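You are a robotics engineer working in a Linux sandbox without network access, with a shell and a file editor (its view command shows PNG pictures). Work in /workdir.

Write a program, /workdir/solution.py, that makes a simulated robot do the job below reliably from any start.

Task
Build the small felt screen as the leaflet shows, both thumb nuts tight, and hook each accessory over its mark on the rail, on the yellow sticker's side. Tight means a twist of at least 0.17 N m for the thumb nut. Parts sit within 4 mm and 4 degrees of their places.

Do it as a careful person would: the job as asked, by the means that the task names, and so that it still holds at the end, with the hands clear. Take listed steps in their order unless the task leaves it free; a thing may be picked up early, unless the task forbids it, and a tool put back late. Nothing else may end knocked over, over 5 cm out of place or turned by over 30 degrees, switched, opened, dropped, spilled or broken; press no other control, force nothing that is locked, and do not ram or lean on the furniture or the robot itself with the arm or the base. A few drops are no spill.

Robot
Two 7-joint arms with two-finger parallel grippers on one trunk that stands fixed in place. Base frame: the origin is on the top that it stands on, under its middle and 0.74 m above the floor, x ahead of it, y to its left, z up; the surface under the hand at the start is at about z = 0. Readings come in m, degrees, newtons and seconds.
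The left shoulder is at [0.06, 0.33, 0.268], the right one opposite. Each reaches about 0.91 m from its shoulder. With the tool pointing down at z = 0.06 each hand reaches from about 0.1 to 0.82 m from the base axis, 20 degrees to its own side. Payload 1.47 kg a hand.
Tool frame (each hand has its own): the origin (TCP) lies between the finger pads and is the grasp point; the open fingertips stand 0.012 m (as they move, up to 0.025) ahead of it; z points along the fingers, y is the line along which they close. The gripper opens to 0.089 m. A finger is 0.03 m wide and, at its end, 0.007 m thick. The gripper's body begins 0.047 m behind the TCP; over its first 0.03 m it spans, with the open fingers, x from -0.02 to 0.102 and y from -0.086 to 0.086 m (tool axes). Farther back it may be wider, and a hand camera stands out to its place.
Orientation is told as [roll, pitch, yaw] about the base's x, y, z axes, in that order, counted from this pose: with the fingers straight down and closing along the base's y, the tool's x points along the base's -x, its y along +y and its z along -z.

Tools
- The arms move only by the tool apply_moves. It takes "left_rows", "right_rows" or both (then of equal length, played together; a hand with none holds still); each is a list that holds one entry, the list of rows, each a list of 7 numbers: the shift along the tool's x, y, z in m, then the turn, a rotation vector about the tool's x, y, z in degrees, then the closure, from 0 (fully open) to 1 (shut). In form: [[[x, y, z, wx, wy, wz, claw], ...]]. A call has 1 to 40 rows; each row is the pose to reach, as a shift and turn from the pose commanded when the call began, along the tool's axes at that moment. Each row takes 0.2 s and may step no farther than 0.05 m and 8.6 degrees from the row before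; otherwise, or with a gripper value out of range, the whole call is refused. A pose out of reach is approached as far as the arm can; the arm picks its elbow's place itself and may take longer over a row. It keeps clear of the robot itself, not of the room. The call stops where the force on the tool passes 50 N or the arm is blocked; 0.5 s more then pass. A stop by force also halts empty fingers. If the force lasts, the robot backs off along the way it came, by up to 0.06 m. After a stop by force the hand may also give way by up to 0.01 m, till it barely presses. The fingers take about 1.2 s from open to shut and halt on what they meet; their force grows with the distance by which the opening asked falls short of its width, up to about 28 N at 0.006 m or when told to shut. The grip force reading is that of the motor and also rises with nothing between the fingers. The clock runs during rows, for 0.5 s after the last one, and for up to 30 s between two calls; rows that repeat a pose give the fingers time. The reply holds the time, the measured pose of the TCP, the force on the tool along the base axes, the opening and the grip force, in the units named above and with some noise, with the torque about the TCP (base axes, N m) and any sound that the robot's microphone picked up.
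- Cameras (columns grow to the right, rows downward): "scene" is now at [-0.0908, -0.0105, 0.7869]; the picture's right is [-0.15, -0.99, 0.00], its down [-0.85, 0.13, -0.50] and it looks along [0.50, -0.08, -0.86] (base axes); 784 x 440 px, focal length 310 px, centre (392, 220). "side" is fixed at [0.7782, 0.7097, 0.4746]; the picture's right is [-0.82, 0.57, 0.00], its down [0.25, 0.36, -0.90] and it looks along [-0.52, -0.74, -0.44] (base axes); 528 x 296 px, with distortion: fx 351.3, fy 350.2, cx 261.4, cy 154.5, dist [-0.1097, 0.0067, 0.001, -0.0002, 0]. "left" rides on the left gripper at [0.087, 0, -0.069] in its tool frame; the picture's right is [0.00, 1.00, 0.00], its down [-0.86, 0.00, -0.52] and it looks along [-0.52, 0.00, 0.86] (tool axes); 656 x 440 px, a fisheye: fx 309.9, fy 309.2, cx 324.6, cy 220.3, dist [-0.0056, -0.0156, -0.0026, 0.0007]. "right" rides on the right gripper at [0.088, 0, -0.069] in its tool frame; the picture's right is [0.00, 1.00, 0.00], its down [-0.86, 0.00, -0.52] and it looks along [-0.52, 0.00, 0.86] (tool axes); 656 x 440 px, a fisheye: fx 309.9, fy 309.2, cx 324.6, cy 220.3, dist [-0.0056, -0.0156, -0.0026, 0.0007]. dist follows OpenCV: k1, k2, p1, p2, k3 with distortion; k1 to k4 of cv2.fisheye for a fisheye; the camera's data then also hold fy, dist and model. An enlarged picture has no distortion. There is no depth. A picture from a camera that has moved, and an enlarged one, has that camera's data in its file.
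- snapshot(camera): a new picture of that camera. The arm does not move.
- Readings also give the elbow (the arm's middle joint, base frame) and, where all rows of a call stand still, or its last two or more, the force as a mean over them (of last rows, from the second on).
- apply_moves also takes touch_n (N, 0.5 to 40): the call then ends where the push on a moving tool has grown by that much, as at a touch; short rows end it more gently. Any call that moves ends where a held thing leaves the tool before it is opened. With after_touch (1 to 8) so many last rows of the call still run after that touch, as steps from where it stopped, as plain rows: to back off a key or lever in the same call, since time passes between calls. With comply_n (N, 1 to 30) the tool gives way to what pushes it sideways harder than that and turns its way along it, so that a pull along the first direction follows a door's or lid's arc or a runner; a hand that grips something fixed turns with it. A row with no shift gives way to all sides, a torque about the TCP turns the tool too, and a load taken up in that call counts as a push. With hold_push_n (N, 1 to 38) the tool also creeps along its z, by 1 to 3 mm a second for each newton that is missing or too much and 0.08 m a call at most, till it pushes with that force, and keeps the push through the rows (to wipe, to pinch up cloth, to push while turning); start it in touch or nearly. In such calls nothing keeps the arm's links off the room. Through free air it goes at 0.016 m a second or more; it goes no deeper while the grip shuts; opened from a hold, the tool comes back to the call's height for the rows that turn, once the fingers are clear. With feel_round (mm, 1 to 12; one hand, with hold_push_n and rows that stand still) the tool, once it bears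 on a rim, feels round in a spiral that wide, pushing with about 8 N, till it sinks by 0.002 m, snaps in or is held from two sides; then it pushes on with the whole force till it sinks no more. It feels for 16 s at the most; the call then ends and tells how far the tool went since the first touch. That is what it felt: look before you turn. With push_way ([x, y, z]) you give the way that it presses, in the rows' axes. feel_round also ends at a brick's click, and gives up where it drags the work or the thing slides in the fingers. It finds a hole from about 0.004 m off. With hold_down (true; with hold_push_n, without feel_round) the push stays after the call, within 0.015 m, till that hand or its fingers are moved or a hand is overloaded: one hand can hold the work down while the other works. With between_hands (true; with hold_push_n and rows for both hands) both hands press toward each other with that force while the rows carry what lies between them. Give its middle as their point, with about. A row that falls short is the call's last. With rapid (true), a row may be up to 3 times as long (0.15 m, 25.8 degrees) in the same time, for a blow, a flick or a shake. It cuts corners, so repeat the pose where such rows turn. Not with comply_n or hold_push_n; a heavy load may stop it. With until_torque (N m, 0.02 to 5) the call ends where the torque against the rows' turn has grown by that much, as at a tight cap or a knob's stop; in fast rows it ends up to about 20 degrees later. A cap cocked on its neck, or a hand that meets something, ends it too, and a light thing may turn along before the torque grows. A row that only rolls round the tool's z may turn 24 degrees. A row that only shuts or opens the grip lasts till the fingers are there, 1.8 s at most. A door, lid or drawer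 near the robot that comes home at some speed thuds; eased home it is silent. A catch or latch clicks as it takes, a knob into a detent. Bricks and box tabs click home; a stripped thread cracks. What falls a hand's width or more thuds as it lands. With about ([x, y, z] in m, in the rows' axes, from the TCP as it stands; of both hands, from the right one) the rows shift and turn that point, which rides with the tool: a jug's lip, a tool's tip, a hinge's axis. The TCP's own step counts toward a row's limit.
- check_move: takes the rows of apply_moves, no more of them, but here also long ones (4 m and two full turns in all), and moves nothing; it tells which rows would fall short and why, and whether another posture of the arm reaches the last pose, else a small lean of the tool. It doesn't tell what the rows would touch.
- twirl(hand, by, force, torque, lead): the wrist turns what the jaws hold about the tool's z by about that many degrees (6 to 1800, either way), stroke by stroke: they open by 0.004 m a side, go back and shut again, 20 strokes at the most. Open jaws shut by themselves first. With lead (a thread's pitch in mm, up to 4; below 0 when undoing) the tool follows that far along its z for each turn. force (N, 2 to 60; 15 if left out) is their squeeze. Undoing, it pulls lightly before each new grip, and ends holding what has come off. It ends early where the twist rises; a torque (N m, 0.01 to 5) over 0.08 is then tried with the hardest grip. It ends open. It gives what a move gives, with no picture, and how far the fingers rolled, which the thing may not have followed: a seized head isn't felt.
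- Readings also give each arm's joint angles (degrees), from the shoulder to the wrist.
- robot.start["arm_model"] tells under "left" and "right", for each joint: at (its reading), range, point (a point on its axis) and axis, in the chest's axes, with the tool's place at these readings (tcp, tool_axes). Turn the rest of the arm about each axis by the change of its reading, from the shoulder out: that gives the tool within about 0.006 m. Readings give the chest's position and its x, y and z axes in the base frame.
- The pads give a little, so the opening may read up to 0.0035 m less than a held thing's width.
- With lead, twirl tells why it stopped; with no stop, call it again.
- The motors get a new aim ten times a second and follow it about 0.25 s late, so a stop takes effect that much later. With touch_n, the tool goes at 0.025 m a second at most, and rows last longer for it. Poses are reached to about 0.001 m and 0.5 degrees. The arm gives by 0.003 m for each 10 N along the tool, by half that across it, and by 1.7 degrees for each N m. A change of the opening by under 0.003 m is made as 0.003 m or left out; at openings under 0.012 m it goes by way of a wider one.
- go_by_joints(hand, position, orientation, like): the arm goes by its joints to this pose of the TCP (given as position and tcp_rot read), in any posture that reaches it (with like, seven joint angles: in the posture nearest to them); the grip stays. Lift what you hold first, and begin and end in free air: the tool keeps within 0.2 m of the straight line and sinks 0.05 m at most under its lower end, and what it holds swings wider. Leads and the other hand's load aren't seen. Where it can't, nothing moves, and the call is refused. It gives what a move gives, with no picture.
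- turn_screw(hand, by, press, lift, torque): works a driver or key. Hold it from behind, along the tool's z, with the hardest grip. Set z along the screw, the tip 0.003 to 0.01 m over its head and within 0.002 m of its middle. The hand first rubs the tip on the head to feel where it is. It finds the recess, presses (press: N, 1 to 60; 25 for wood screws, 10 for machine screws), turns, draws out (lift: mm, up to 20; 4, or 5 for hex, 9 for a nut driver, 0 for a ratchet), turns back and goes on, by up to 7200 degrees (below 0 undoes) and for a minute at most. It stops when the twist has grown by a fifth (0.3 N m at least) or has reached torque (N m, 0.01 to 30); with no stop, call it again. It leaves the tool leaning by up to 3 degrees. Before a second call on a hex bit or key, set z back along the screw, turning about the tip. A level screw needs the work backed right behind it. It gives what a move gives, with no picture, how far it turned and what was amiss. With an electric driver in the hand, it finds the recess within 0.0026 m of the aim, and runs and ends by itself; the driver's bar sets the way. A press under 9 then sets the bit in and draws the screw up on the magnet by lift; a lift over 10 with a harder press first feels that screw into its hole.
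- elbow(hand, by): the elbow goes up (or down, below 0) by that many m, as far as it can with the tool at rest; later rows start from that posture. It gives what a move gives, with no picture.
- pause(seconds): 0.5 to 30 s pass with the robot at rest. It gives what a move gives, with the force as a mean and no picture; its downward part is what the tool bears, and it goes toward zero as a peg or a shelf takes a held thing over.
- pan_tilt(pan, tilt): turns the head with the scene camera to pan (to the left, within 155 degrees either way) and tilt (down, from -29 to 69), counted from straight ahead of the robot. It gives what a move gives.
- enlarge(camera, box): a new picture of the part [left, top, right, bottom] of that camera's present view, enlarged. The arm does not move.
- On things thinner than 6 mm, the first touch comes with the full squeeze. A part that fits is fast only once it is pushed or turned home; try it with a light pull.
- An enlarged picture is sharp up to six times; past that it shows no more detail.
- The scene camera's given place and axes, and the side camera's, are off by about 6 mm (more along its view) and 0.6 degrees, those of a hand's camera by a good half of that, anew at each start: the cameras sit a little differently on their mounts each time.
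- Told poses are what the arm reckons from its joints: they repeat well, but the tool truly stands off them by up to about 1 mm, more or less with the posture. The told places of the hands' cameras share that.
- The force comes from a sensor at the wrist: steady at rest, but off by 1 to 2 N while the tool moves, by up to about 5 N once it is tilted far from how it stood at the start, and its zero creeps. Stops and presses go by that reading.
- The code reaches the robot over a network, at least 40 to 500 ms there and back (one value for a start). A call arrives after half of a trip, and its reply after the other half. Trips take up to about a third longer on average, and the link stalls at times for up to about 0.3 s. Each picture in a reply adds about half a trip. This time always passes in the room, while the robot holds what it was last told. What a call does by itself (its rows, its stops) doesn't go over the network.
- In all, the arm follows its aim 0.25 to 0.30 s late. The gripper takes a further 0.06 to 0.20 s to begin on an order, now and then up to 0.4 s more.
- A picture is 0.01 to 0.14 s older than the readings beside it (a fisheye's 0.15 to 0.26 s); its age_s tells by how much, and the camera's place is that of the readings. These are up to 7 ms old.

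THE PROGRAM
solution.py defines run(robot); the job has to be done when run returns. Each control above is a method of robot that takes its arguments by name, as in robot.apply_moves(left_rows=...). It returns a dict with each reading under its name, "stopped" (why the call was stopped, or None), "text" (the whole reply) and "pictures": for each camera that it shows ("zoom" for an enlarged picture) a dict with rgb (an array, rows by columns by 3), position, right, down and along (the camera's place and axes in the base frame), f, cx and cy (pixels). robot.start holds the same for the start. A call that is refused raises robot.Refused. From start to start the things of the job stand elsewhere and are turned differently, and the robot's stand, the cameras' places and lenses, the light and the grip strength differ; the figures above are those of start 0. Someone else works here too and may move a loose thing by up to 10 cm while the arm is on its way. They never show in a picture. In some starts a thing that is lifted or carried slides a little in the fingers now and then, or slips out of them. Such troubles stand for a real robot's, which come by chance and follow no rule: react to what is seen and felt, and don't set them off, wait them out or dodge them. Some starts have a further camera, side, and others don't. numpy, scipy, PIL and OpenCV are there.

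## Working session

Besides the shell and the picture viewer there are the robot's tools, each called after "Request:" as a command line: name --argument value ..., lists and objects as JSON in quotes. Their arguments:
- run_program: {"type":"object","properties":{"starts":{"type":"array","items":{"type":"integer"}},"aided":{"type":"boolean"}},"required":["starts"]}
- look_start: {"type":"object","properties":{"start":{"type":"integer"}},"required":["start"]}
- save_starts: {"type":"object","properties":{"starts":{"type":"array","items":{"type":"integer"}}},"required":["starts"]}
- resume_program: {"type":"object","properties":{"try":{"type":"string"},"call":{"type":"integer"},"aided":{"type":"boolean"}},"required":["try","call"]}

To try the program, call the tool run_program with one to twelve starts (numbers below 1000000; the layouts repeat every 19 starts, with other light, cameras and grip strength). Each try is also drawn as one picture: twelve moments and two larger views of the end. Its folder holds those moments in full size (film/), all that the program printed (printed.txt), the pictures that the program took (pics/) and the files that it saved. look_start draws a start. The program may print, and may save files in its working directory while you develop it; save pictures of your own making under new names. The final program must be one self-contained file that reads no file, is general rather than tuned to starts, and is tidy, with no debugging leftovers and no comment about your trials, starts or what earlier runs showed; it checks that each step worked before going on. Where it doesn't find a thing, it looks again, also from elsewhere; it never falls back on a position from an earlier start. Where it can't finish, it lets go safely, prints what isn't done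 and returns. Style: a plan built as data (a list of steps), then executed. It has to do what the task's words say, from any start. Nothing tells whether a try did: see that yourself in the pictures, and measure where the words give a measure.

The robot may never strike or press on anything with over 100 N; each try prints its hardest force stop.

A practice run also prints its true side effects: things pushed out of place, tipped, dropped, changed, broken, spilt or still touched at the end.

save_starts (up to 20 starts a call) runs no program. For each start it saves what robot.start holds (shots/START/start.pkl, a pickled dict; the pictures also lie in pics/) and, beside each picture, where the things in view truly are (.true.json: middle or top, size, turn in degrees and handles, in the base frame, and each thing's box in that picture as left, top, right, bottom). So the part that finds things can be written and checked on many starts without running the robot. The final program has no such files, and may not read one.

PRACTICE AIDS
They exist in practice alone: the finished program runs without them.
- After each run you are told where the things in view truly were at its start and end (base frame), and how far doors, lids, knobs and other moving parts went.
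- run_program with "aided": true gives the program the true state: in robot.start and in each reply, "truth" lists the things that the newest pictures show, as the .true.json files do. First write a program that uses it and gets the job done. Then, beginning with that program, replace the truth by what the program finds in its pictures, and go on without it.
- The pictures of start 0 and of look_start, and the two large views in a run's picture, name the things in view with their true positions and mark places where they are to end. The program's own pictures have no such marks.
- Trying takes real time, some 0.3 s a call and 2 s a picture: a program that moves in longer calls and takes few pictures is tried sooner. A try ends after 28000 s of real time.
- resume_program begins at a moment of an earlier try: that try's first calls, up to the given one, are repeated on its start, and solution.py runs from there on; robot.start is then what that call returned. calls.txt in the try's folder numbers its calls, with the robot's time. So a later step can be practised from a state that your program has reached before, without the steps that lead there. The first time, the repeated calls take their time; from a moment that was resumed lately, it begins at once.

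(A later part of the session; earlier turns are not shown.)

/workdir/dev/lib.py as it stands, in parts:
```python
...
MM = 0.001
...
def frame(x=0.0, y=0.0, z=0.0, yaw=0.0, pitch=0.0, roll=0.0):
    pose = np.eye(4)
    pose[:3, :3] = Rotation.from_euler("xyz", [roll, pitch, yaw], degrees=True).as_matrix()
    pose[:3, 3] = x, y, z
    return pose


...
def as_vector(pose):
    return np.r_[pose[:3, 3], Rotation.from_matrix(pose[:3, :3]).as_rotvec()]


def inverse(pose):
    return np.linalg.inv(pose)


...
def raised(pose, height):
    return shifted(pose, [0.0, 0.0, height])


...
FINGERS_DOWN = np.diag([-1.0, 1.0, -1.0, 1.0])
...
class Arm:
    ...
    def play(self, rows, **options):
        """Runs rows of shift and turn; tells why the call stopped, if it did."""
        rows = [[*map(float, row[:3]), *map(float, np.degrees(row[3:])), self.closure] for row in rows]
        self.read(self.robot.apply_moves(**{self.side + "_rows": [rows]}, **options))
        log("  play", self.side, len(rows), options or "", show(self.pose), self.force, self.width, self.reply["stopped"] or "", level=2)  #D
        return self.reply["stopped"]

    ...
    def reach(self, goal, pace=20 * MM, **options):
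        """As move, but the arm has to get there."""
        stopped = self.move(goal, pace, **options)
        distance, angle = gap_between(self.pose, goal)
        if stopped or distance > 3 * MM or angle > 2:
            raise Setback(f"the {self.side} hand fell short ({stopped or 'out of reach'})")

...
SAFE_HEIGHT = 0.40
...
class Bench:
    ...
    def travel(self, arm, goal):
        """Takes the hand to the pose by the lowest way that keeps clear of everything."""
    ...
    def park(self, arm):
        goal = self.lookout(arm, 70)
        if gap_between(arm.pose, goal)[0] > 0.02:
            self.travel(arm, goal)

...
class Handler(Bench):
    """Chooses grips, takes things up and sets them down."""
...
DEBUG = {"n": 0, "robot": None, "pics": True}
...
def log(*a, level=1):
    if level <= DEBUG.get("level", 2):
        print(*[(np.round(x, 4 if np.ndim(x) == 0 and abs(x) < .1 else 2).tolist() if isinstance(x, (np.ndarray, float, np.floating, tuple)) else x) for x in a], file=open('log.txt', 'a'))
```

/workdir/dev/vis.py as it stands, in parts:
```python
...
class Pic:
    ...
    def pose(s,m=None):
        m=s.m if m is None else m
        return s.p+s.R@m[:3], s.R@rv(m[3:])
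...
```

```bash
cd /workdir && cat dev/src/50_bench.py dev/src/60_hands.py
```

```text
# ---------------------------------------------------------------- getting about and finding things

SAFE_HEIGHT = 0.40
ON_TABLE = (5, 5, 0.7, 0.1, 0.1, 4)


class Bench:
    """The arms and what is known of the things; moves the hands through free space and looks."""

    def __init__(self, robot):
        self.robot = robot
        self.arms = [Arm(robot, "right"), Arm(robot, "left")]
        self.things = make_things()

    def standing(self, but=()):
        held = [arm.load for arm in self.arms]
        return [thing for thing in self.things.values()
                if thing.pose is not None and thing not in held and thing not in but]

    def covers(self):
        return [(thing.shape, thing.pose) for thing in self.standing()]

    def obstacles(self, but=(), extra=()):
        """The things, the head's mast, and the room behind the leaflet, where other work stands."""
        obstacles = Obstacles()
        for shape, pose in [(thing.shape, thing.pose) for thing in self.standing(but)] + list(extra):
            obstacles.add_thing(shape, pose)
        obstacles.add(frame(), (-0.03, 0, 0), (0, 0, 0.8), 0.045)
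        obstacles.add(frame(), (0, -0.03, 0.1), (0.07, 0.03, 0.17))
        if self.things["leaflet"].pose is not None:
            obstacles.add(self.things["leaflet"].pose, (-0.9, 0.1, 0), (0.9, 0.6, 0.3))
        return obstacles

    def clearance(self, arm, postures, obstacles, opening=None, loaded=True):
        """The least gap that the arm, its gripper and its load keep at these postures."""
        skin = gripper_shape(round(arm.width if opening is None else opening, 3)).skin
        if loaded and arm.load:
            skin = np.vstack([skin, carry(arm.hold, arm.load.shape.skin)])
        points = carry_all(arm.chain.tool_poses(postures), skin)
        bases = Obstacles()
        for other in self.arms:
            base = frame(*other.chain.shoulder[:2])
            bases.add(base, (0, 0, 0), (0, 0, 0.15), 0.062)
            bases.add(base, (0, 0, 0.2), (0, 0, 0.27), 0.095)
        return min(obstacles.distance(points), obstacles.distance(*arm.chain.limbs(postures)),
                   bases.distance(points), points[..., 2].min() + 15 * MM)

    def overhead(self, arm, joints, height):
        """A posture like this one with the hand at least so high, drawn in or out as it takes."""
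        pose = arm.chain.tool_poses(joints)[0]
        if pose[2, 3] >= height:
            return joints
        outward = (pose[:3, 3] - arm.chain.shoulder) * (1, 1, 0)
        for share in (0, 0.25, 0.5, 1):
            shift = share * (0.4 / lengths(outward) - 1) * outward + (0, 0, height - pose[2, 3])
            postures = [posture for posture in arm.chain.postures(shifted(pose, shift))
                        if np.abs(posture - joints).max() < 100]
            if postures:
                return min(postures, key=lambda posture: lengths(posture - joints))
        return joints

    def travel(self, arm, goal):
        """Takes the hand to the pose by the lowest way that keeps clear of everything."""
        obstacles, routes = self.obstacles(), []
        here = self.clearance(arm, arm.joints, obstacles)
        for end in sorted(arm.chain.postures(goal), key=lambda end: abs(end[2]) + abs(end[6] - arm.joints[6]) / 8)[:2]:
            enough = min(25 * MM, 0.8 * here, 0.8 * self.clearance(arm, end, obstacles))
            for height in (0, 0.14, 0.22, 0.3, 0.38, 0.46):
                stops = [arm.joints, self.overhead(arm, arm.joints, height), self.overhead(arm, end, height), end]
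                legs = [np.linspace(a, b, int(np.abs(b - a).max() / 3) + 2) for a, b in zip(stops, stops[1:])]
                gap = min(self.clearance(arm, leg, obstacles) for leg in legs)
                routes.append((gap, stops))
                if gap >= enough > 0:
                    break
            else:
                continue
            routes = routes[-1:]
            break
        gap, stops = max(routes, key=lambda route: route[0], default=(-1, None))
        log("travel", arm.side, show(goal), "gap", gap, "here", here)  #D
        if gap < min(3 * MM, here - 1 * MM):
            raise Setback(f"there is no free way for the {arm.side} hand")
        for stop in stops[1:]:
            if np.abs(stop - arm.joints).max() > 3:
                arm.swing(stop)
        arm.reach(goal)

    def lookout(self, arm, azimuth):
        """The pose high over the table from which a hand overlooks it, turned outward by azimuth."""
        x, y = arm.chain.shoulder[:2]
        return frame(x, y, SAFE_HEIGHT, azimuth * np.sign(y)) @ frame(0.4, yaw=180, pitch=22) @ FINGERS_DOWN

    def park(self, arm):
        goal = self.lookout(arm, 70)
        if gap_between(arm.pose, goal)[0] > 0.02:
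            self.travel(arm, goal)

    def make_room_for(self, arm):
        for other in self.arms:
            if other is not arm:
                self.park(other)

    def viewpoint(self, arm, point, yaw, distance, aside=0.0):
        """A free pose from which the hand's camera sees the point, as near to this yaw as can be."""
        obstacles = self.obstacles()
        ray = np.array([-0.3, aside, 1.0]) / np.hypot(1.044, aside)
        turns = [(turn, tilt, more) for turn in (0, 180, 45, -45, 90, -90, 135, -135)
                 for tilt in (0, -18, 18, -35, 35) for more in (0, 0.04, 0.09, 0.16)]
        for turn, tilt, more in sorted(turns, key=lambda t: min(abs(t[0]), 70) / 25 + abs(t[1]) / 18 + t[2] / 0.05):
            pose = frame(*point, yaw + turn, tilt) @ FINGERS_DOWN @ frame(*-(arm.mount[:3, 3] + (distance + more) * ray))
            postures = arm.chain.postures(pose)
            if len(postures) and self.clearance(arm, postures[0], obstacles) > 18 * MM:
                return pose
        raise Setback(f"the {arm.side} hand's camera cannot get near enough")

    def look(self, arm, point, yaw, distance, margin, aside=0.0):
        self.travel(arm, self.viewpoint(arm, point, yaw, distance, aside))
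        return arm.photograph(self.covers(), point, margin)

    def best_match(self, pictures, shape, guess, distance, angle, doubt=ON_TABLE):
        """The pose near the guess that goes best with the pictures, and its rating."""
        starts = [guess] + [pose for picture in pictures for pose in search(picture, shape, guess, distance, angle, 2)]
        best = 0.0, guess
        for start in starts:
            pose = fit(pictures, shape, start, doubt, 3 * MM)
            rating = np.mean([picture.agreement(shape, pose)[0] for picture in pictures])
            best = max(best, (rating, pose), key=lambda match: match[0])
        for picture in pictures * (len(pictures) < 4): dump("match", picture, (shape, best[1]))  #D
        log("match", best[0], show(best[1]), "moved", show(inverse(guess) @ best[1]))  #D
        return best

    def group_shape(self, group):
        if len(group) == 1:
            return self.things[leader(group)].shape
        shape = Shape()
        for name, place in group.items():
            shape.include(self.things[name].shape, place)
        return shape

    def set_group(self, group, pose):
        for name, place in group.items():
            self.things[name].pose = pose @ place

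    def pick_out(self, pictures, group, rests=(frame(),)):
        """Searches the whole table for a group of things; pictures that agree count most."""
        thing, shape = self.things[leader(group)], self.group_shape(group)
        others, finds = self.obstacles(), []
        for index, picture in enumerate(pictures):
            picture.covers[1:] = self.covers()
            for rest in rests:
                for start in search(picture, shape, frame(0.42, -0.1) @ rest, 0.7, 180 * (len(thing.turns) < 3), 3):
                    pose = fit([picture], shape, start, (5, 5, 3, 0.1, 0.1, 4), 4 * MM)
                    rating, in_view = picture.agreement(shape, pose)
                    pose[2, 3] = start[2, 3]
                    if others.distance(carry(pose, shape.skin)) > -9 * MM:
                        finds.append((rating * min(1, in_view / 0.7), index, pose))

        def support(pose):
            return sum(max([rating ** 2 for rating, source, other in finds
                            if source == index and thing.offset(pose, other) < 30 * MM], default=0)
                       for index in range(len(pictures)))

        score, pose = max(((support(pose) * rating, pose) for rating, _, pose in finds),
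                          key=lambda find: find[0], default=(0, None))
        log("pick out", thing.name, score, show(pose) if score else "")  #D
        if score > 0.04:
            self.set_group(group, pose)

    def overview(self, arm, azimuths):
        self.make_room_for(arm)
        pictures = []
        for azimuth in azimuths:
            self.travel(arm, self.lookout(arm, azimuth))
            pictures.append(arm.photograph([]))
        return pictures

    def survey(self):
        """Finds all things and sets the hands' cameras right."""
        for arm in self.arms:
            arm.reach(raised(arm.pose, SAFE_HEIGHT - arm.pose[2, 3]))
        views = {arm: [] for arm in self.arms}
        for azimuths in ((30, -10, -45), (55, 10, -28, -65)):
            missing = [group for group in GROUPS if self.things[leader(group)].pose is None]
            for arm in self.arms if missing else ():
                views[arm] += self.overview(arm, azimuths)
            for group in missing:
                self.pick_out(sum(views.values(), []), group)
        missing = [name for name, thing in self.things.items() if thing.pose is None]
        if missing:
            raise Setback("not found: " + ", ".join(missing))
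        for arm in self.arms[::-1]:
            correction = self.calibrate(arm)
            for picture in views[arm]:
                picture.eye = picture.eye @ correction
        pictures = sum(views.values(), [])
        for group in GROUPS[2:]:
            pose = self.things[leader(group)].pose @ inverse(group[leader(group)])
            for picture in pictures:
                picture.covers[1:] = [(thing.shape, thing.pose) for thing in self.standing() if thing.name not in group]
            self.set_group(group, self.best_match(pictures, self.group_shape(group), pose, 25 * MM, 12)[1])

    def calibrate(self, arm):
        """Corrects the camera's mount by views of the foot, or of a nearer thing, from all round."""
        self.make_room_for(arm)
        handy = arm.chain.shoulder * (1, 0.5, 0) + (0.35, 0, 0)
        nearest = sorted((thing for thing in self.standing() if thing.shape.colour in HUES),
                         key=lambda thing: lengths(thing.pose[:3, 3] - handy))
        for thing in [self.things["foot"], *nearest]:
            point = min(carry(thing.pose, thing.sights), key=lambda point: lengths(point - handy))
            if lengths((point - arm.chain.shoulder)[:2]) > 0.58:
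                continue
            pictures, poses = [], []
            for turn, distance in ((0, 0.3), (90, 0.17), (180, 0.3), (270, 0.17), (180, 0.17)):
                try:
                    picture = self.look(arm, point, heading(thing.pose) + turn, distance, distance / 2.5)
                except Setback:
                    continue
                rating, pose = self.best_match([picture], thing.shape, thing.pose, 25 * MM, 5, (5, 5, 4, 0.4, 0.4, 3))
                if rating > 0.4:
                    pictures.append(picture)
                    poses.append(pose)
            if len(pictures) >= 3:
                correction, thing.pose = fit_mount(pictures, thing.shape, poses)
                arm.mount = arm.mount @ correction
                return correction
        raise Setback(f"the {arm.side} hand's camera could not be set right")


# ---------------------------------------------------------------- picking up and putting down

IN_HAND = (3, 0.6, 3, 0.6, 4, 0.6)


class Handler(Bench):
    """Chooses grips, takes things up and sets them down."""

    def effort(self, arm, pose, grip, obstacles):
        """How awkward it is for the arm to come down to this pose; infinite where it can't."""
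        ends = [arm.chain.postures(raised(pose, height)) for height in (0, 0.05)]
        if not all(len(postures) for postures in ends):
            return np.inf
        low = ends[0][0]
        high = min(ends[1], key=lambda posture: lengths(posture - low))
        gap = self.clearance(arm, np.linspace(low, high, 4), obstacles, grip.opening, loaded=False)
        if gap < 1 * MM or np.abs(high - low).max() > 60:
            return np.inf
        return (max(0, 14 - gap / MM) / 3 + abs(low[2]) / 60 + max(0, low[3] - 163) / 8 + max(0, 55 - low[3]) / 20
                + max(0, abs(low[6]) - 145) / 30)

    def choose(self, thing, pose, goals, fitting=True, extra=(), arms=None):
        """The easiest way (cost, arm, grip, goal) to take the thing from the pose to one of the goals."""
        obstacles, own = self.obstacles([thing], extra), Obstacles().add_thing(thing.shape, frame())
        best = np.inf, None, None, None
        for grip, arm in itertools.product(thing.grips, arms or self.arms):
            cost = grip.cost + self.grudges.get((thing.name, arm.side, id(grip)), 0)
            if cost >= best[0] or (fitting and not grip.for_fitting) or (pose @ grip.pose)[2, 2] > -0.55:
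                continue
            if own.distance(carry(grip.pose, gripper_shape(grip.opening).skin)) < 1 * MM:
                continue
            cost += self.effort(arm, pose @ grip.pose, grip, obstacles)
            for goal in goals:
                total = cost + self.effort(arm, goal @ grip.pose, grip, obstacles) if cost < best[0] else np.inf
                if total < best[0]:
                    best = total, arm, grip, goal
        return best

    def inspect(self, arm, thing, grip):
        """Looks at the thing from near by and brings its pose up to date."""
        yaw = heading(thing.pose @ grip.pose @ FINGERS_DOWN)
        aside = 0.3 * (len(thing.sights) > 1)
        pictures = [self.look(arm, point, yaw, 0.2, 0.07, aside) for point in carry(thing.pose, thing.sights)]
        rating, pose = self.best_match(pictures, thing.shape, thing.pose, 20 * MM, 12 * (len(thing.turns) < 3))
        if rating < 0.3:
            raise Lost(thing)
        thing.pose = pose

    def take(self, arm, thing, grip):
        """Grips the thing and lifts it a little."""
        self.make_room_for(arm)
        arm.open_to(grip.opening)
        self.inspect(arm, thing, grip)
        top = carry(thing.pose, thing.shape.corners())[:, 2].max()
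        rise = top + 45 * MM - (thing.pose @ grip.pose)[2, 3]
        self.travel(arm, raised(thing.pose @ grip.pose, rise))
        picture = arm.photograph(self.covers(), carry(thing.pose @ grip.pose, (0, 0, 0.015)), 50 * MM)
        pose = fit([picture], thing.shape, thing.pose, (1, 1, 0.5, 0.1, 0.1, 0.3), 2 * MM)
        dump("last look", picture, (thing.shape, pose))  #D
        log("last look", picture.agreement(thing.shape, pose), show(inverse(thing.pose) @ pose))  #D
        if picture.agreement(thing.shape, pose)[0] < 0.25:
            raise Lost(thing)
        thing.pose = pose
        arm.reach(raised(pose @ grip.pose, rise / 2), 6 * MM, touch_n=8)
        arm.reach(pose @ grip.pose, 4 * MM, touch_n=8)
        arm.open_to(0)
        log("gripped", thing.name, arm.width, arm.force)  #D
        if not -5 * MM < arm.width - grip.width < 2 * MM:
            raise Setback(f"the grip on the {thing.name} failed")
        arm.load, arm.hold = thing, inverse(arm.pose) @ pose
        arm.hold[1, 3] = inverse(grip.pose)[1, 3]
        arm.reach(raised(arm.pose, 40 * MM), 5 * MM)

    def check_hold(self, arm, picture):
        """Measures how the load sits in the fingers."""
        thing, pinch = arm.load, arm.pose @ frame(z=0.015)
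        pose = fit([picture], thing.shape, arm.pose @ arm.hold, IN_HAND, 2.5 * MM, pinch)
        log("hold", picture.agreement(thing.shape, pose), show(inverse(arm.pose @ arm.hold) @ pose))  #D
        arm.hold = inverse(arm.pose) @ pose

    def release(self, arm):
        """Lets the load go where it is and lifts the hand clear."""
        thing = arm.load
        thing.pose, arm.load = arm.pose @ arm.hold, None
        arm.open_to(arm.width + 12 * MM)
        top = carry(thing.pose, thing.shape.corners())[:, 2].max()
        arm.reach(raised(arm.pose, top + 50 * MM - arm.pose[2, 3]), 8 * MM)


class Lost(Setback):
    def __init__(self, thing):
        super().__init__(f"the {thing.name} is not where it was")
        self.thing = thing
```

```bash
cd /workdir && cat dev/x2.py dev/debug.py dev/build.py
```

```text
def lower(arm, goal, touch=4):
    st = arm.move(goal, 1 * MM, rest=0, touch_n=touch)
    return (arm.pose - goal)[2, 3]
def run(robot):
    b = Handler(robot); b.grudges = {}
    b.survey()
    T = b.things; foot = T["foot"]
    for name, x in (("first post", -.15), ("second post", .15)):
        th = T[name]; place = frame(x, .0125, .010)
        cost, arm, grip, goal = b.choose(th, th.pose, [foot.pose @ place @ frame(yaw=t) for t in th.turns])
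        log("choice", cost, arm.side, show(grip.pose))
        place = inverse(foot.pose) @ goal
        b.take(arm, th, grip)
        b.travel(arm, raised(goal @ inverse(arm.hold), .06))
        for h in (.035, .026):
            arm.reach(raised(foot.pose @ place @ inverse(arm.hold), h), 3 * MM)
            p = arm.photograph(b.covers(), carry(foot.pose @ place, [(0, 0, .02), (0, 0, .17)]), .03)
            b.check_hold(arm, p); dump("hold", p, (th.shape, arm.pose @ arm.hold))
            p = arm.photograph(b.covers(), carry(foot.pose @ place, (0, 0, .025)), .045)
            b.check_hold(arm, p)
            pose = fit([p], foot.shape, foot.pose, (2, 2, .3, .05, .05, .1), 2 * MM, foot.pose @ place)
            log("foot", p.agreement(foot.shape, pose), show(inverse(foot.pose @ place) @ pose @ place)); foot.pose = pose
            dump("align", p, (th.shape, arm.pose @ arm.hold), (foot.shape, foot.pose))
        goal = foot.pose @ place @ inverse(arm.hold)
        arm.reach(raised(goal, .024), 1 * MM); log("err", show(inverse(foot.pose @ place) @ arm.pose @ arm.hold))
        log("left", lower(arm, raised(goal, -.004)), arm.force, arm.reply[arm.side + "_torque"], show(inverse(foot.pose @ place) @ arm.pose @ arm.hold))
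        p = arm.photograph(b.covers(), carry(foot.pose @ place, (0, 0, .025)), .045); dump("after", p, (th.shape, arm.pose @ arm.hold), (foot.shape, foot.pose))
        if (arm.pose - goal)[2, 3] > .005:
            arm.play(np.zeros((3, 6)), hold_push_n=10, feel_round=3); log(arm.reply["text"])
            log(show(inverse(foot.pose @ place) @ arm.pose @ arm.hold))
        b.release(arm)
DEBUG = {"n": 0, "robot": None, "pics": True}
def overlay(picture, items, gamma=0.7):
    im = (255 * np.clip(picture.rgb / picture.white.mean() * 0.7, 0, 1) ** gamma).astype(np.uint8)[:, :, ::-1].copy()
    for k, (shape, pose) in enumerate(items):
        pts, off, lev, dis = picture.match_edges(shape, pose, 1.2 * MM)
        slack = max(0.5 * MM, 0.8 * picture.pixel_size(pose[:3, 3]))
        for u, o, d in zip(picture.project(pts), off, dis):
            cv2.circle(im, (int(u[0] * 16), int(u[1] * 16)), 14, (0, 200, 0) if abs(o) < slack and d > .25 else (0, 0, 255), -1, cv2.LINE_AA, 4)
    return im
def dump(tag, picture, *items):
    DEBUG["n"] += 1
    if DEBUG["pics"]:
        cv2.imwrite("dbg_%03d_%s.jpg" % (DEBUG["n"], tag.replace(" ", "_")), overlay(picture, items), [1, 88])
def show(pose):
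    e = Rotation.from_matrix(pose[:3, :3]).as_euler("xyz", degrees=True)
    return "(%.1f %.1f %.1f | %.2f %.2f %.2f)" % (*(pose[:3, 3] * 1e3), *e)
def log(*a, level=1):
    if level <= DEBUG.get("level", 2):
        print(*[(np.round(x, 4 if np.ndim(x) == 0 and abs(x) < .1 else 2).tolist() if isinstance(x, (np.ndarray, float, np.floating, tuple)) else x) for x in a], file=open('log.txt', 'a'))
import glob,sys,re
final='--final' in sys.argv
extra=[a for a in sys.argv[1:] if not a.startswith('--')]
src=''.join(open(f).read() for f in sorted(glob.glob('/workdir/dev/src/*.py')))
if final: src=''.join(l for l in src.splitlines(True) if not l.rstrip().endswith('#D'))
else: src+='\n\n'+open('/workdir/dev/debug.py').read()
open('/workdir/dev/lib.py','w').write(src)
for e in extra: src+='\n\n'+open(e).read()
if '--lib' not in sys.argv: open('/workdir/solution.py','w').write(src)
compile(src,'solution.py','exec'); print(len(src.splitlines()),'lines')
```

View /workdir/runs/011_start0/film.png

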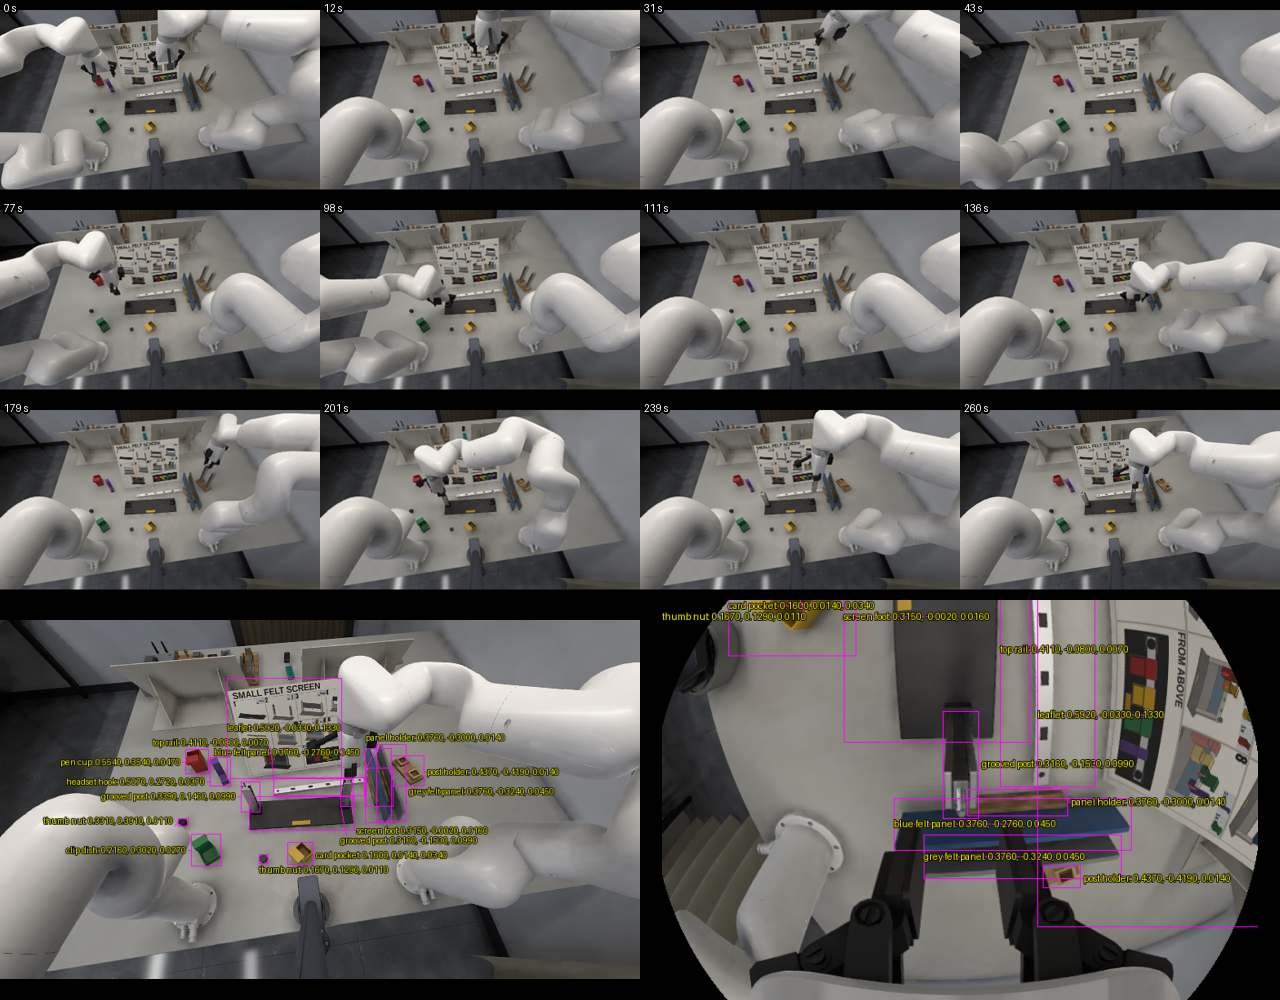

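```bash
cd /workdir && ls runs/011_start0 | tr '\n' ' ' && grep -v "^  hop" runs/011_start0/log.txt | tail -62 | cut -c1-400; cat dev/list2.py; python3 dev/list2.py
```

```text
calls.txt dbg_001_match.jpg dbg_002_match.jpg dbg_003_match.jpg dbg_004_match.jpg dbg_005_match.jpg dbg_006_match.jpg dbg_007_match.jpg dbg_008_match.jpg dbg_009_match.jpg dbg_010_match.jpg dbg_011_match.jpg dbg_012_last_look.jpg dbg_013_hold.jpg dbg_014_align.jpg dbg_015_hold.jpg dbg_016_align.jpg dbg_017_after.jpg dbg_018_match.jpg dbg_019_last_look.jpg dbg_020_hold.jpg dbg_021_align.jpg dbg_022_hold.jpg dbg_023_align.jpg dbg_024_after.jpg film film.png log.txt pics printed.txt solution.py chest axes: [[1.0, 0.0, 0.0], [0.0, 1.0, 0.0], [0.0, 0.0, 1.0]]
head pan, tilt: [-8.6, 59.7]
stopped in row 3 (right hand): it sank and bears again, or is held from two sides; the commanded pose is now the measured one
(-1.4 0.5 -0.4 | 0.09 -0.08 -0.26)
  play right 3  (338.3 145.5 160.3 | 179.60 -0.30 85.70) [-0.1, 0.0, -0.1] 0.0324 
  play right 11  (338.0 145.1 237.0 | 179.60 -0.30 85.70) [0.2, -0.1, -0.1] 0.0324 
choice 0.0 right (0.0 0.0 151.2 | 180.00 0.00 180.00)
  play right 3  (338.0 145.0 236.8 | 179.60 -0.30 85.70) [0.1, 0.1, -0.4] 0.0324 
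travel right (395.0 -409.5 284.2 | 180.00 0.00 -70.42) gap 0.0277 here 0.0277
  play right 2  (396.0 -409.2 284.1 | -180.00 0.10 -69.90) [0.0, 0.2, -0.3] 0.0324 
match 0.8399999737739563 (404.1 -430.8 10.6 | -0.09 0.01 111.81) moved (0.3 -0.5 -0.5 | -0.06 -0.05 2.23)
travel right (403.9 -430.9 232.7 | -179.91 -0.01 -68.19) gap 0.0241 here 0.0727
  play right 2  (403.6 -430.8 232.8 | -179.60 -0.20 -68.60) [-0.2, 0.2, -0.2] 0.0324 
last look [0.93, 0.89] (0.4 0.3 0.2 | 0.02 0.04 -0.04)
  play right 7 {'touch_n': 8} (404.0 -431.0 197.0 | 179.90 0.10 -68.00) [-0.1, 0.1, -0.1] 0.0324 
  play right 10 {'touch_n': 8} (403.3 -430.0 162.0 | 179.90 0.10 -68.00) [0.0, 0.0, 0.2] 0.0324 
  play right 3  (403.6 -430.0 162.5 | -179.90 -0.10 -68.20) [0.1, -0.2, 0.6] 0.02 
gripped second post 0.02 [0.1, -0.2, 0.6]
  play right 10  (403.7 -430.1 202.1 | -179.90 0.00 -68.20) [-0.1, 0.0, -1.5] 0.02 
travel right (317.7 -153.6 221.8 | -179.98 -0.05 86.01) gap 0.0234 here 0.0234
  play right 2  (317.8 -153.7 221.9 | -179.60 0.00 85.70) [0.0, -0.1, -1.3] 0.02 
  play right 10  (317.5 -153.9 196.4 | 179.90 0.10 85.70) [0.1, 0.1, -1.3] 0.02 
hold [0.88, 0.81] (0.0 0.1 -1.2 | -0.33 0.94 0.03)
hold [0.88, 0.46] (-1.3 0.2 3.5 | 0.07 1.74 0.00)
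foot [0.49, 0.2] (-0.0 -1.4 -0.2 | -0.02 -0.01 0.06)
  play right 6  (315.9 -147.4 185.5 | 179.80 2.30 86.20) [0.1, 0.1, -1.4] 0.02 
hold [0.81, 0.86] (0.4 -0.3 -0.6 | -0.14 -0.82 -0.04)
hold [0.8, 0.48] (0.1 -0.1 -0.4 | 0.01 0.28 -0.81)
foot [0.6, 0.19] (-0.4 -0.5 0.1 | 0.01 0.03 -0.04)
  play right 3  (314.9 -148.6 184.1 | 179.80 2.30 86.70) [0.1, 0.1, -1.3] 0.02 
err (1.1 -0.7 23.8 | -0.15 -0.23 -0.16)
  play right 28 {'touch_n': 4} (315.3 -148.0 179.7 | 179.70 2.30 87.10) [-0.3, 0.0, 0.4] 0.02 stopped in row 8 (right hand): the force on the tool changed by as much as was asked; the commanded pose now lies on the row's line, as far along as the tool got
left 0.0234 [-0.3, 0.0, 0.4] [-0.01, 0.0, -0.06] (0.4 -0.1 19.4 | -0.05 -0.23 0.24)
  play right 3 {'hold_push_n': 10, 'feel_round': 3} (315.4 -149.1 165.4 | 179.60 1.80 85.70) [-0.1, -0.6, 0.6] 0.02 stopped in row 3 (right hand): it sank and bears again, or is held from two sides; the commanded pose is now the measured one
t: 255.0
left_position: [0.1972, 0.7061, 0.4002]
left_tcp_rot: [0.0, 22.1, -110.0]
left_force: [0.8, 1.1, 0.0]
left_mean force: [0.72, 1.17, -0.08]
left_torque: [-0.17, 0.11, 0.01]
left_width: 0.0888
left_grasp_force: 0.0
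left_joint angles: [-67.8, -31.8, -1.6, 125.4, -1.2, 64.3, 1.0]
left_elbow: [0.0171, 0.2289, 0.5451]
right_position: [0.3154, -0.1491, 0.1654]
right_tcp_rot: [0.4, -1.8, -94.3]
right_force: [-0.1, -0.6, 0.6]
right_mean force: [-0.63, -0.54, 4.44]
right_torque: [0.08, -0.05, -0.02]
right_width: 0.02
right_grasp_force: 27.7
right_joint angles: [33.3, -25.9, 3.0, 152.4, -0.4, 54.4, -49.5]
right_elbow: [-0.0089, -0.3721, 0.5552]
right joints allow a turn about the tool's z of: [280.0, -180.0]
the right tool went since the first touch: [-0.0003, -0.0014, -0.0143]
chest position: [0.0001, -0.0001, 0.2679]
chest axes: [[1.0, 0.0, 0.0], [0.0, 1.0, 0.0], [0.0, 0.0, 1.0]]
head pan, tilt: [-8.6, 59.7]
stopped in row 3 (right hand): it sank and bears again, or is held from two sides; the commanded pose is now the measured one
(0.2 0.3 5.1 | 0.04 0.27 -1.15)
  play right 3  (315.5 -149.1 165.3 | 179.60 1.80 85.70) [-0.1, 0.1, 0.2] 0.0324 
  play right 11  (315.2 -148.7 242.1 | 179.60 1.80 85.70) [-0.1, -0.1, -0.3] 0.0324 
import json,glob,pickle
for s in range(19):
    T={}
    for f in glob.glob(f'shots/{s}/pics/*.true.json'):
        for t in json.load(open(f))['things']:
            T[(t['name'],tuple(t['centre']))]=t
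    st=pickle.load(open(f'shots/{s}/start.pkl','rb'))
    ab={'screen foot':'foot','grooved post':'post','grey felt panel':'grey','blue felt panel':'blue','top rail':'rail','pen cup':'cup','card pocket':'pock','clip dish':'dish','headset hook':'hook','thumb nut':'nut','leaflet':'leaf'}
    print(s,'side' in st['pictures'],' '.join(f"{ab.get(t['name'],t['name'])}({t['centre'][0]:.2f},{t['centre'][1]:.2f},{t['yaw']:.0f})" for k,t in sorted(T.items()) if 'holder' not in t['name']))
    S={(t['name'],tuple(t['size'])) for t in T.values()}
    if s==0: S0=S
    elif S-S0: print('  new',S-S0)
0 True blue(0.38,-0.28,0) pock(0.16,0.01,38) dish(0.22,0.30,-62) grey(0.38,-0.32,0) post(0.41,-0.43,-70) post(0.47,-0.41,-70) hook(0.51,0.27,-69) leaf(0.59,-0.03,-88) cup(0.55,0.35,100) foot(0.32,-0.00,-94) nut(0.17,0.13,93) nut(0.33,0.39,13) rail(0.41,-0.08,-89)
1 True blue(0.64,-0.41,57) pock(0.45,-0.08,155) dish(0.16,-0.14,177) grey(0.68,-0.44,57) post(0.64,-0.65,-23) post(0.66,-0.59,-23) hook(0.29,-0.07,-116) leaf(0.62,-0.04,-47) cup(0.28,0.09,64) foot(0.33,-0.38,-91) nut(0.17,0.02,33) nut(0.34,0.03,49) rail(0.51,-0.24,-46)
2 True blue(0.66,-0.32,41) pock(0.17,-0.29,41) dish(0.12,0.04,55) grey(0.69,-0.35,41) post(0.60,-0.54,-63) post(0.67,-0.51,-63) hook(0.17,0.18,128) leaf(0.63,0.01,-47) cup(0.29,0.09,113) foot(0.40,-0.20,-45) nut(0.16,-0.07,-84) nut(0.51,-0.09,-130) rail(0.35,-0.40,-17)
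3 True blue(0.31,-0.25,-1) pock(0.53,0.37,-173) dish(0.40,0.39,157) grey(0.30,-0.29,-1) post(0.36,-0.45,-59) post(0.42,-0.41,-59) hook(0.51,0.02,11) leaf(0.64,-0.01,-88) cup(0.40,0.19,-36) foot(0.28,-0.03,-94) nut(0.14,0.10,-179) nut(0.14,0.29,39) rail(0.43,-0.04,-91)
4 True blue(0.47,-0.28,16) pock(0.13,0.20,-174) dish(0.43,0.41,-7) grey(0.48,-0.33,16) post(0.36,-0.42,-103) post(0.43,-0.44,-103) hook(0.47,0.22,-149) leaf(0.65,0.08,-90) cup(0.31,0.29,118) foot(0.21,-0.04,119) nut(0.45,-0.05,105) nut(0.50,0.05,127) rail(0.39,0.04,-93)
5 True blue(0.41,-0.32,-6) pock(0.56,0.29,-99) dish(0.11,0.08,132) grey(0.41,-0.37,-6) post(0.27,-0.44,-99) post(0.34,-0.45,-99) hook(0.34,0.34,-16) leaf(0.62,0.01,-106) cup(0.44,0.31,146) foot(0.35,-0.04,-93) nut(0.25,0.20,-163) nut(0.37,0.26,54) rail(0.43,-0.05,-90)
6 True blue(0.40,-0.28,0) pock(0.48,0.36,53) dish(0.25,0.27,-118) grey(0.40,-0.32,0) post(0.26,-0.44,-61) post(0.32,-0.40,-61) hook(0.45,0.16,175) leaf(0.66,-0.01,-89) cup(0.29,0.38,19) foot(0.23,-0.07,-99) nut(0.36,0.41,74) nut(0.43,0.07,-122) rail(0.43,-0.10,-127)
7 True blue(0.47,-0.29,-3) pock(0.31,0.28,-137) dish(0.32,0.19,73) grey(0.46,-0.34,-3) post(0.25,-0.40,-105) post(0.32,-0.42,-105) hook(0.58,0.30,98) leaf(0.64,-0.04,-89) cup(0.43,0.18,127) foot(0.27,-0.05,61) nut(0.40,0.29,83) nut(0.50,0.09,-137) rail(0.45,-0.06,-90)
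8 True blue(0.42,-0.18,1) pock(0.38,0.08,-48) dish(0.24,0.39,-31) grey(0.42,-0.23,1) post(0.20,-0.30,-122) post(0.26,-0.34,-122) hook(0.36,0.23,62) leaf(0.67,0.09,-92) cup(0.34,0.34,-148) foot(0.19,0.04,-99) nut(0.33,0.44,35) nut(0.49,0.40,89) rail(0.52,0.09,90)
9 True blue(0.40,-0.29,-10) pock(0.27,0.27,-33) dish(0.18,0.38,-3) grey(0.39,-0.33,-10) post(0.35,-0.44,-114) post(0.42,-0.47,-114) hook(0.42,0.19,-166) leaf(0.67,0.00,-88) cup(0.51,0.34,125) foot(0.24,-0.06,-120) nut(0.12,0.19,-63) nut(0.23,0.17,-177) rail(0.47,-0.06,-108)
10 True blue(0.40,-0.28,0) pock(0.18,0.16,110) dish(0.45,0.20,-55) grey(0.40,-0.33,0) post(0.18,-0.39,-115) post(0.25,-0.42,-115) hook(0.46,0.06,-13) leaf(0.66,0.00,-89) cup(0.32,0.19,147) foot(0.18,-0.07,-77) nut(0.21,0.40,-89) nut(0.47,-0.07,-25) rail(0.38,-0.04,-96)
11 True blue(0.48,-0.29,22) pock(0.34,0.22,137) dish(0.52,0.29,-123) grey(0.50,-0.34,22) post(0.23,-0.45,-56) post(0.28,-0.41,-56) hook(0.23,-0.10,-123) leaf(0.66,0.01,-89) cup(0.21,0.35,-88) foot(0.37,-0.04,-91) nut(0.09,0.13,-158) nut(0.33,0.30,-59) rail(0.50,0.05,81)
12 True blue(0.36,-0.22,-2) pock(0.39,0.22,70) dish(0.34,0.33,123) grey(0.36,-0.27,-2) post(0.43,-0.37,-114) post(0.49,-0.40,-114) hook(0.50,0.34,-12) leaf(0.67,-0.06,-92) cup(0.28,0.23,-44) foot(0.18,-0.01,-97) nut(0.20,0.23,-122) nut(0.48,0.09,69) rail(0.37,-0.01,-92)
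13 True blue(0.34,-0.26,0) pock(0.44,-0.02,168) dish(0.21,0.24,39) grey(0.34,-0.30,0) post(0.37,-0.41,-111) post(0.44,-0.43,-111) hook(0.22,0.38,-147) leaf(0.65,0.00,-90) cup(0.33,0.33,-125) foot(0.32,-0.04,97) nut(0.33,0.25,150) nut(0.43,0.25,-155) rail(0.15,-0.01,78)
14 True blue(0.31,-0.41,-12) pock(0.47,0.30,88) dish(0.37,0.26,66) grey(0.30,-0.46,-12) post(0.23,-0.54,-95) post(0.30,-0.55,-95) hook(0.30,0.14,-34) leaf(0.64,0.00,-86) cup(0.18,0.29,136) foot(0.31,-0.11,-94) nut(0.17,0.20,-97) nut(0.18,-0.04,47) rail(0.46,-0.13,-76)
15 True blue(0.45,-0.48,-4) pock(0.49,-0.07,-42) dish(0.09,-0.15,128) grey(0.45,-0.53,-4) post(0.24,-0.64,-107) post(0.31,-0.66,-107) hook(0.15,0.06,-135) leaf(0.67,-0.23,-90) cup(0.42,0.03,-171) foot(0.30,-0.21,-86) nut(0.33,0.01,118) nut(0.40,-0.04,14) rail(0.42,-0.26,-90)
16 True blue(0.32,-0.21,8) pock(0.25,0.33,-58) dish(0.43,0.35,-70) grey(0.33,-0.26,8) post(0.39,-0.39,-58) post(0.45,-0.35,-58) hook(0.57,0.34,-17) leaf(0.58,0.01,-89) cup(0.41,0.48,-101) foot(0.32,0.02,-88) nut(0.15,-0.04,75) nut(0.22,-0.10,-126) rail(0.41,0.09,-89)
17 True blue(0.30,-0.19,13) pock(0.22,0.03,175) dish(0.17,0.44,176) grey(0.31,-0.24,13) post(0.30,-0.35,-83) post(0.37,-0.34,-83) hook(0.51,0.19,-17) leaf(0.66,0.07,-91) cup(0.40,0.36,-116) foot(0.32,0.04,-88) nut(0.13,0.13,121) nut(0.42,0.50,-5) rail(0.43,0.03,-94)
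18 True blue(0.38,-0.32,-1) pock(0.18,0.23,-76) dish(0.47,0.17,120) grey(0.38,-0.36,-1) post(0.19,-0.48,-83) post(0.26,-0.48,-83) hook(0.27,0.20,-148) leaf(0.66,-0.01,-92) cup(0.40,0.29,-12) foot(0.34,-0.09,-96) nut(0.48,0.07,-116) nut(0.51,-0.09,-23) rail(0.20,-0.07,-98)
```

```bash
cd /workdir && head -5 runs/011_start0/calls.txt | cut -c1-200; tail -3 runs/011_start0/calls.txt | cut -c1-200; cat > dev/x3.py <<'EOF'
def run(robot):
    DEBUG["level"] = 1
    b = Handler(robot); arm = b.arms[0]
    for a in b.arms: a.reach(raised(a.pose, SAFE_HEIGHT - a.pose[2, 3]))
    b.park(b.arms[1])
    b.travel(arm, frame(.32, 0, .25, 86) @ FINGERS_DOWN)
    ref = arm.pose.copy(); cmd = np.zeros(6)
    def step(v, n=2):
        nonlocal cmd
        v = np.array(v, float); v = np.r_[v[:3] * MM, np.radians(v[3:])]
        arm.play([v] * n); cmd = cmd + v
        got = as_vector(inverse(ref) @ arm.pose)
        log("cmd", cmd[:3] * 1e3, np.degrees(cmd[3:]), "err", (got - cmd)[:3] * 1e3, np.degrees((got - cmd)[3:]), arm.joints)
    for k in range(3): step([0] * 6)
    for k in range(7): step([0, 0, 0, 0, 0, .2])
    for k in range(10): step([0, 0, 0, 0, 0, -.2])
    for k in range(7): step([0, .3, 0, 0, 0, 0])
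    for k in range(10): step([0, -.3, 0, 0, 0, 0])
    for k in range(10): step([0, 0, 1.5, 0, 0, 0])
    for k in range(4): step([0, 0, -1.5, 0, 0, 0])
    for k in range(4):
        step([0, 0, 8, 0, 0, 0]); step([0, 0, -8, 0, 0, 0])
    for k in range(4):
        step([0, 0, 0, 0, 0, 2]); step([0, 0, 0, 0, 0, -2])
    for k in range(3):
        d = robot.snapshot(camera="right")["pictures"]["right"]; log(str(d["position"]), str(d["right"]), str(d["along"]))
EOF
python3 dev/build.py dev/x3.py
```

```text
1 1.8 s apply_moves
2 4.3 s apply_moves
3 5.9 s go_by_joints
4 7.3 s go_by_joints
5 8.8 s go_by_joints
135 255.0 s apply_moves
136 256.7 s apply_moves
137 259.6 s apply_moves
1267 lines
```

Request:
run_program --starts '[0]'

```text
start 0: the program ran to its end; ended at 95 s after 83 calls; force stops 0; side effects: none; picture: runs/012_start0/film.png
truly, at the start (base frame, m): screen foot middle [0.315, -0.002, 0.016], turned -94.0 degrees; grooved post middle [0.405, -0.431, 0.101], turned -70.0 degrees; grooved post middle [0.47, -0.407, 0.101], turned -70.0 degrees; grey felt panel middle [0.376, -0.324, 0.045], turned 0.0 degrees; blue felt panel middle [0.376, -0.276, 0.045], turned 0.0 degrees; top rail middle [0.411, -0.08, 0.007], turned -89.0 degrees; pen cup middle [0.554, 0.354, 0.047], turned 100.0 degrees; card pocket middle [0.16, 0.014, 0.034], turned 38.0 degrees; clip dish middle [0.216, 0.302, 0.027], turned -62.0 degrees; headset hook middle [0.507, 0.272, 0.037], turned -69.0 degrees; thumb nut middle [0.167, 0.129, 0.011], turned 93.0 degrees; thumb nut middle [0.331, 0.391, 0.011], turned 13.0 degrees; leaflet middle [0.592, -0.033, 0.133], turned -88.0 degrees; panel holder middle [0.376, -0.3, 0.014], turned -90.0 degrees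; post holder middle [0.437, -0.419, 0.014], turned -70.0 degrees
truly, at the end (base frame, m): screen foot middle [0.315, -0.002, 0.016], turned -94.0 degrees; grooved post middle [0.405, -0.431, 0.101], turned -70.0 degrees; grooved post middle [0.47, -0.407, 0.101], turned -70.0 degrees; grey felt panel middle [0.376, -0.324, 0.045], turned 0.0 degrees; blue felt panel middle [0.376, -0.276, 0.045], turned 0.0 degrees; top rail middle [0.411, -0.08, 0.007], turned -89.0 degrees; pen cup middle [0.554, 0.354, 0.047], turned 100.0 degrees; card pocket middle [0.16, 0.014, 0.034], turned 38.0 degrees; clip dish middle [0.216, 0.302, 0.027], turned -62.0 degrees; headset hook middle [0.507, 0.272, 0.037], turned -69.0 degrees; thumb nut middle [0.167, 0.129, 0.011], turned 93.0 degrees; thumb nut middle [0.331, 0.391, 0.011], turned 13.0 degrees; leaflet middle [0.592, -0.033, 0.133], turned -88.0 degrees; panel holder middle [0.376, -0.3, 0.014], turned -90.0 degrees
```

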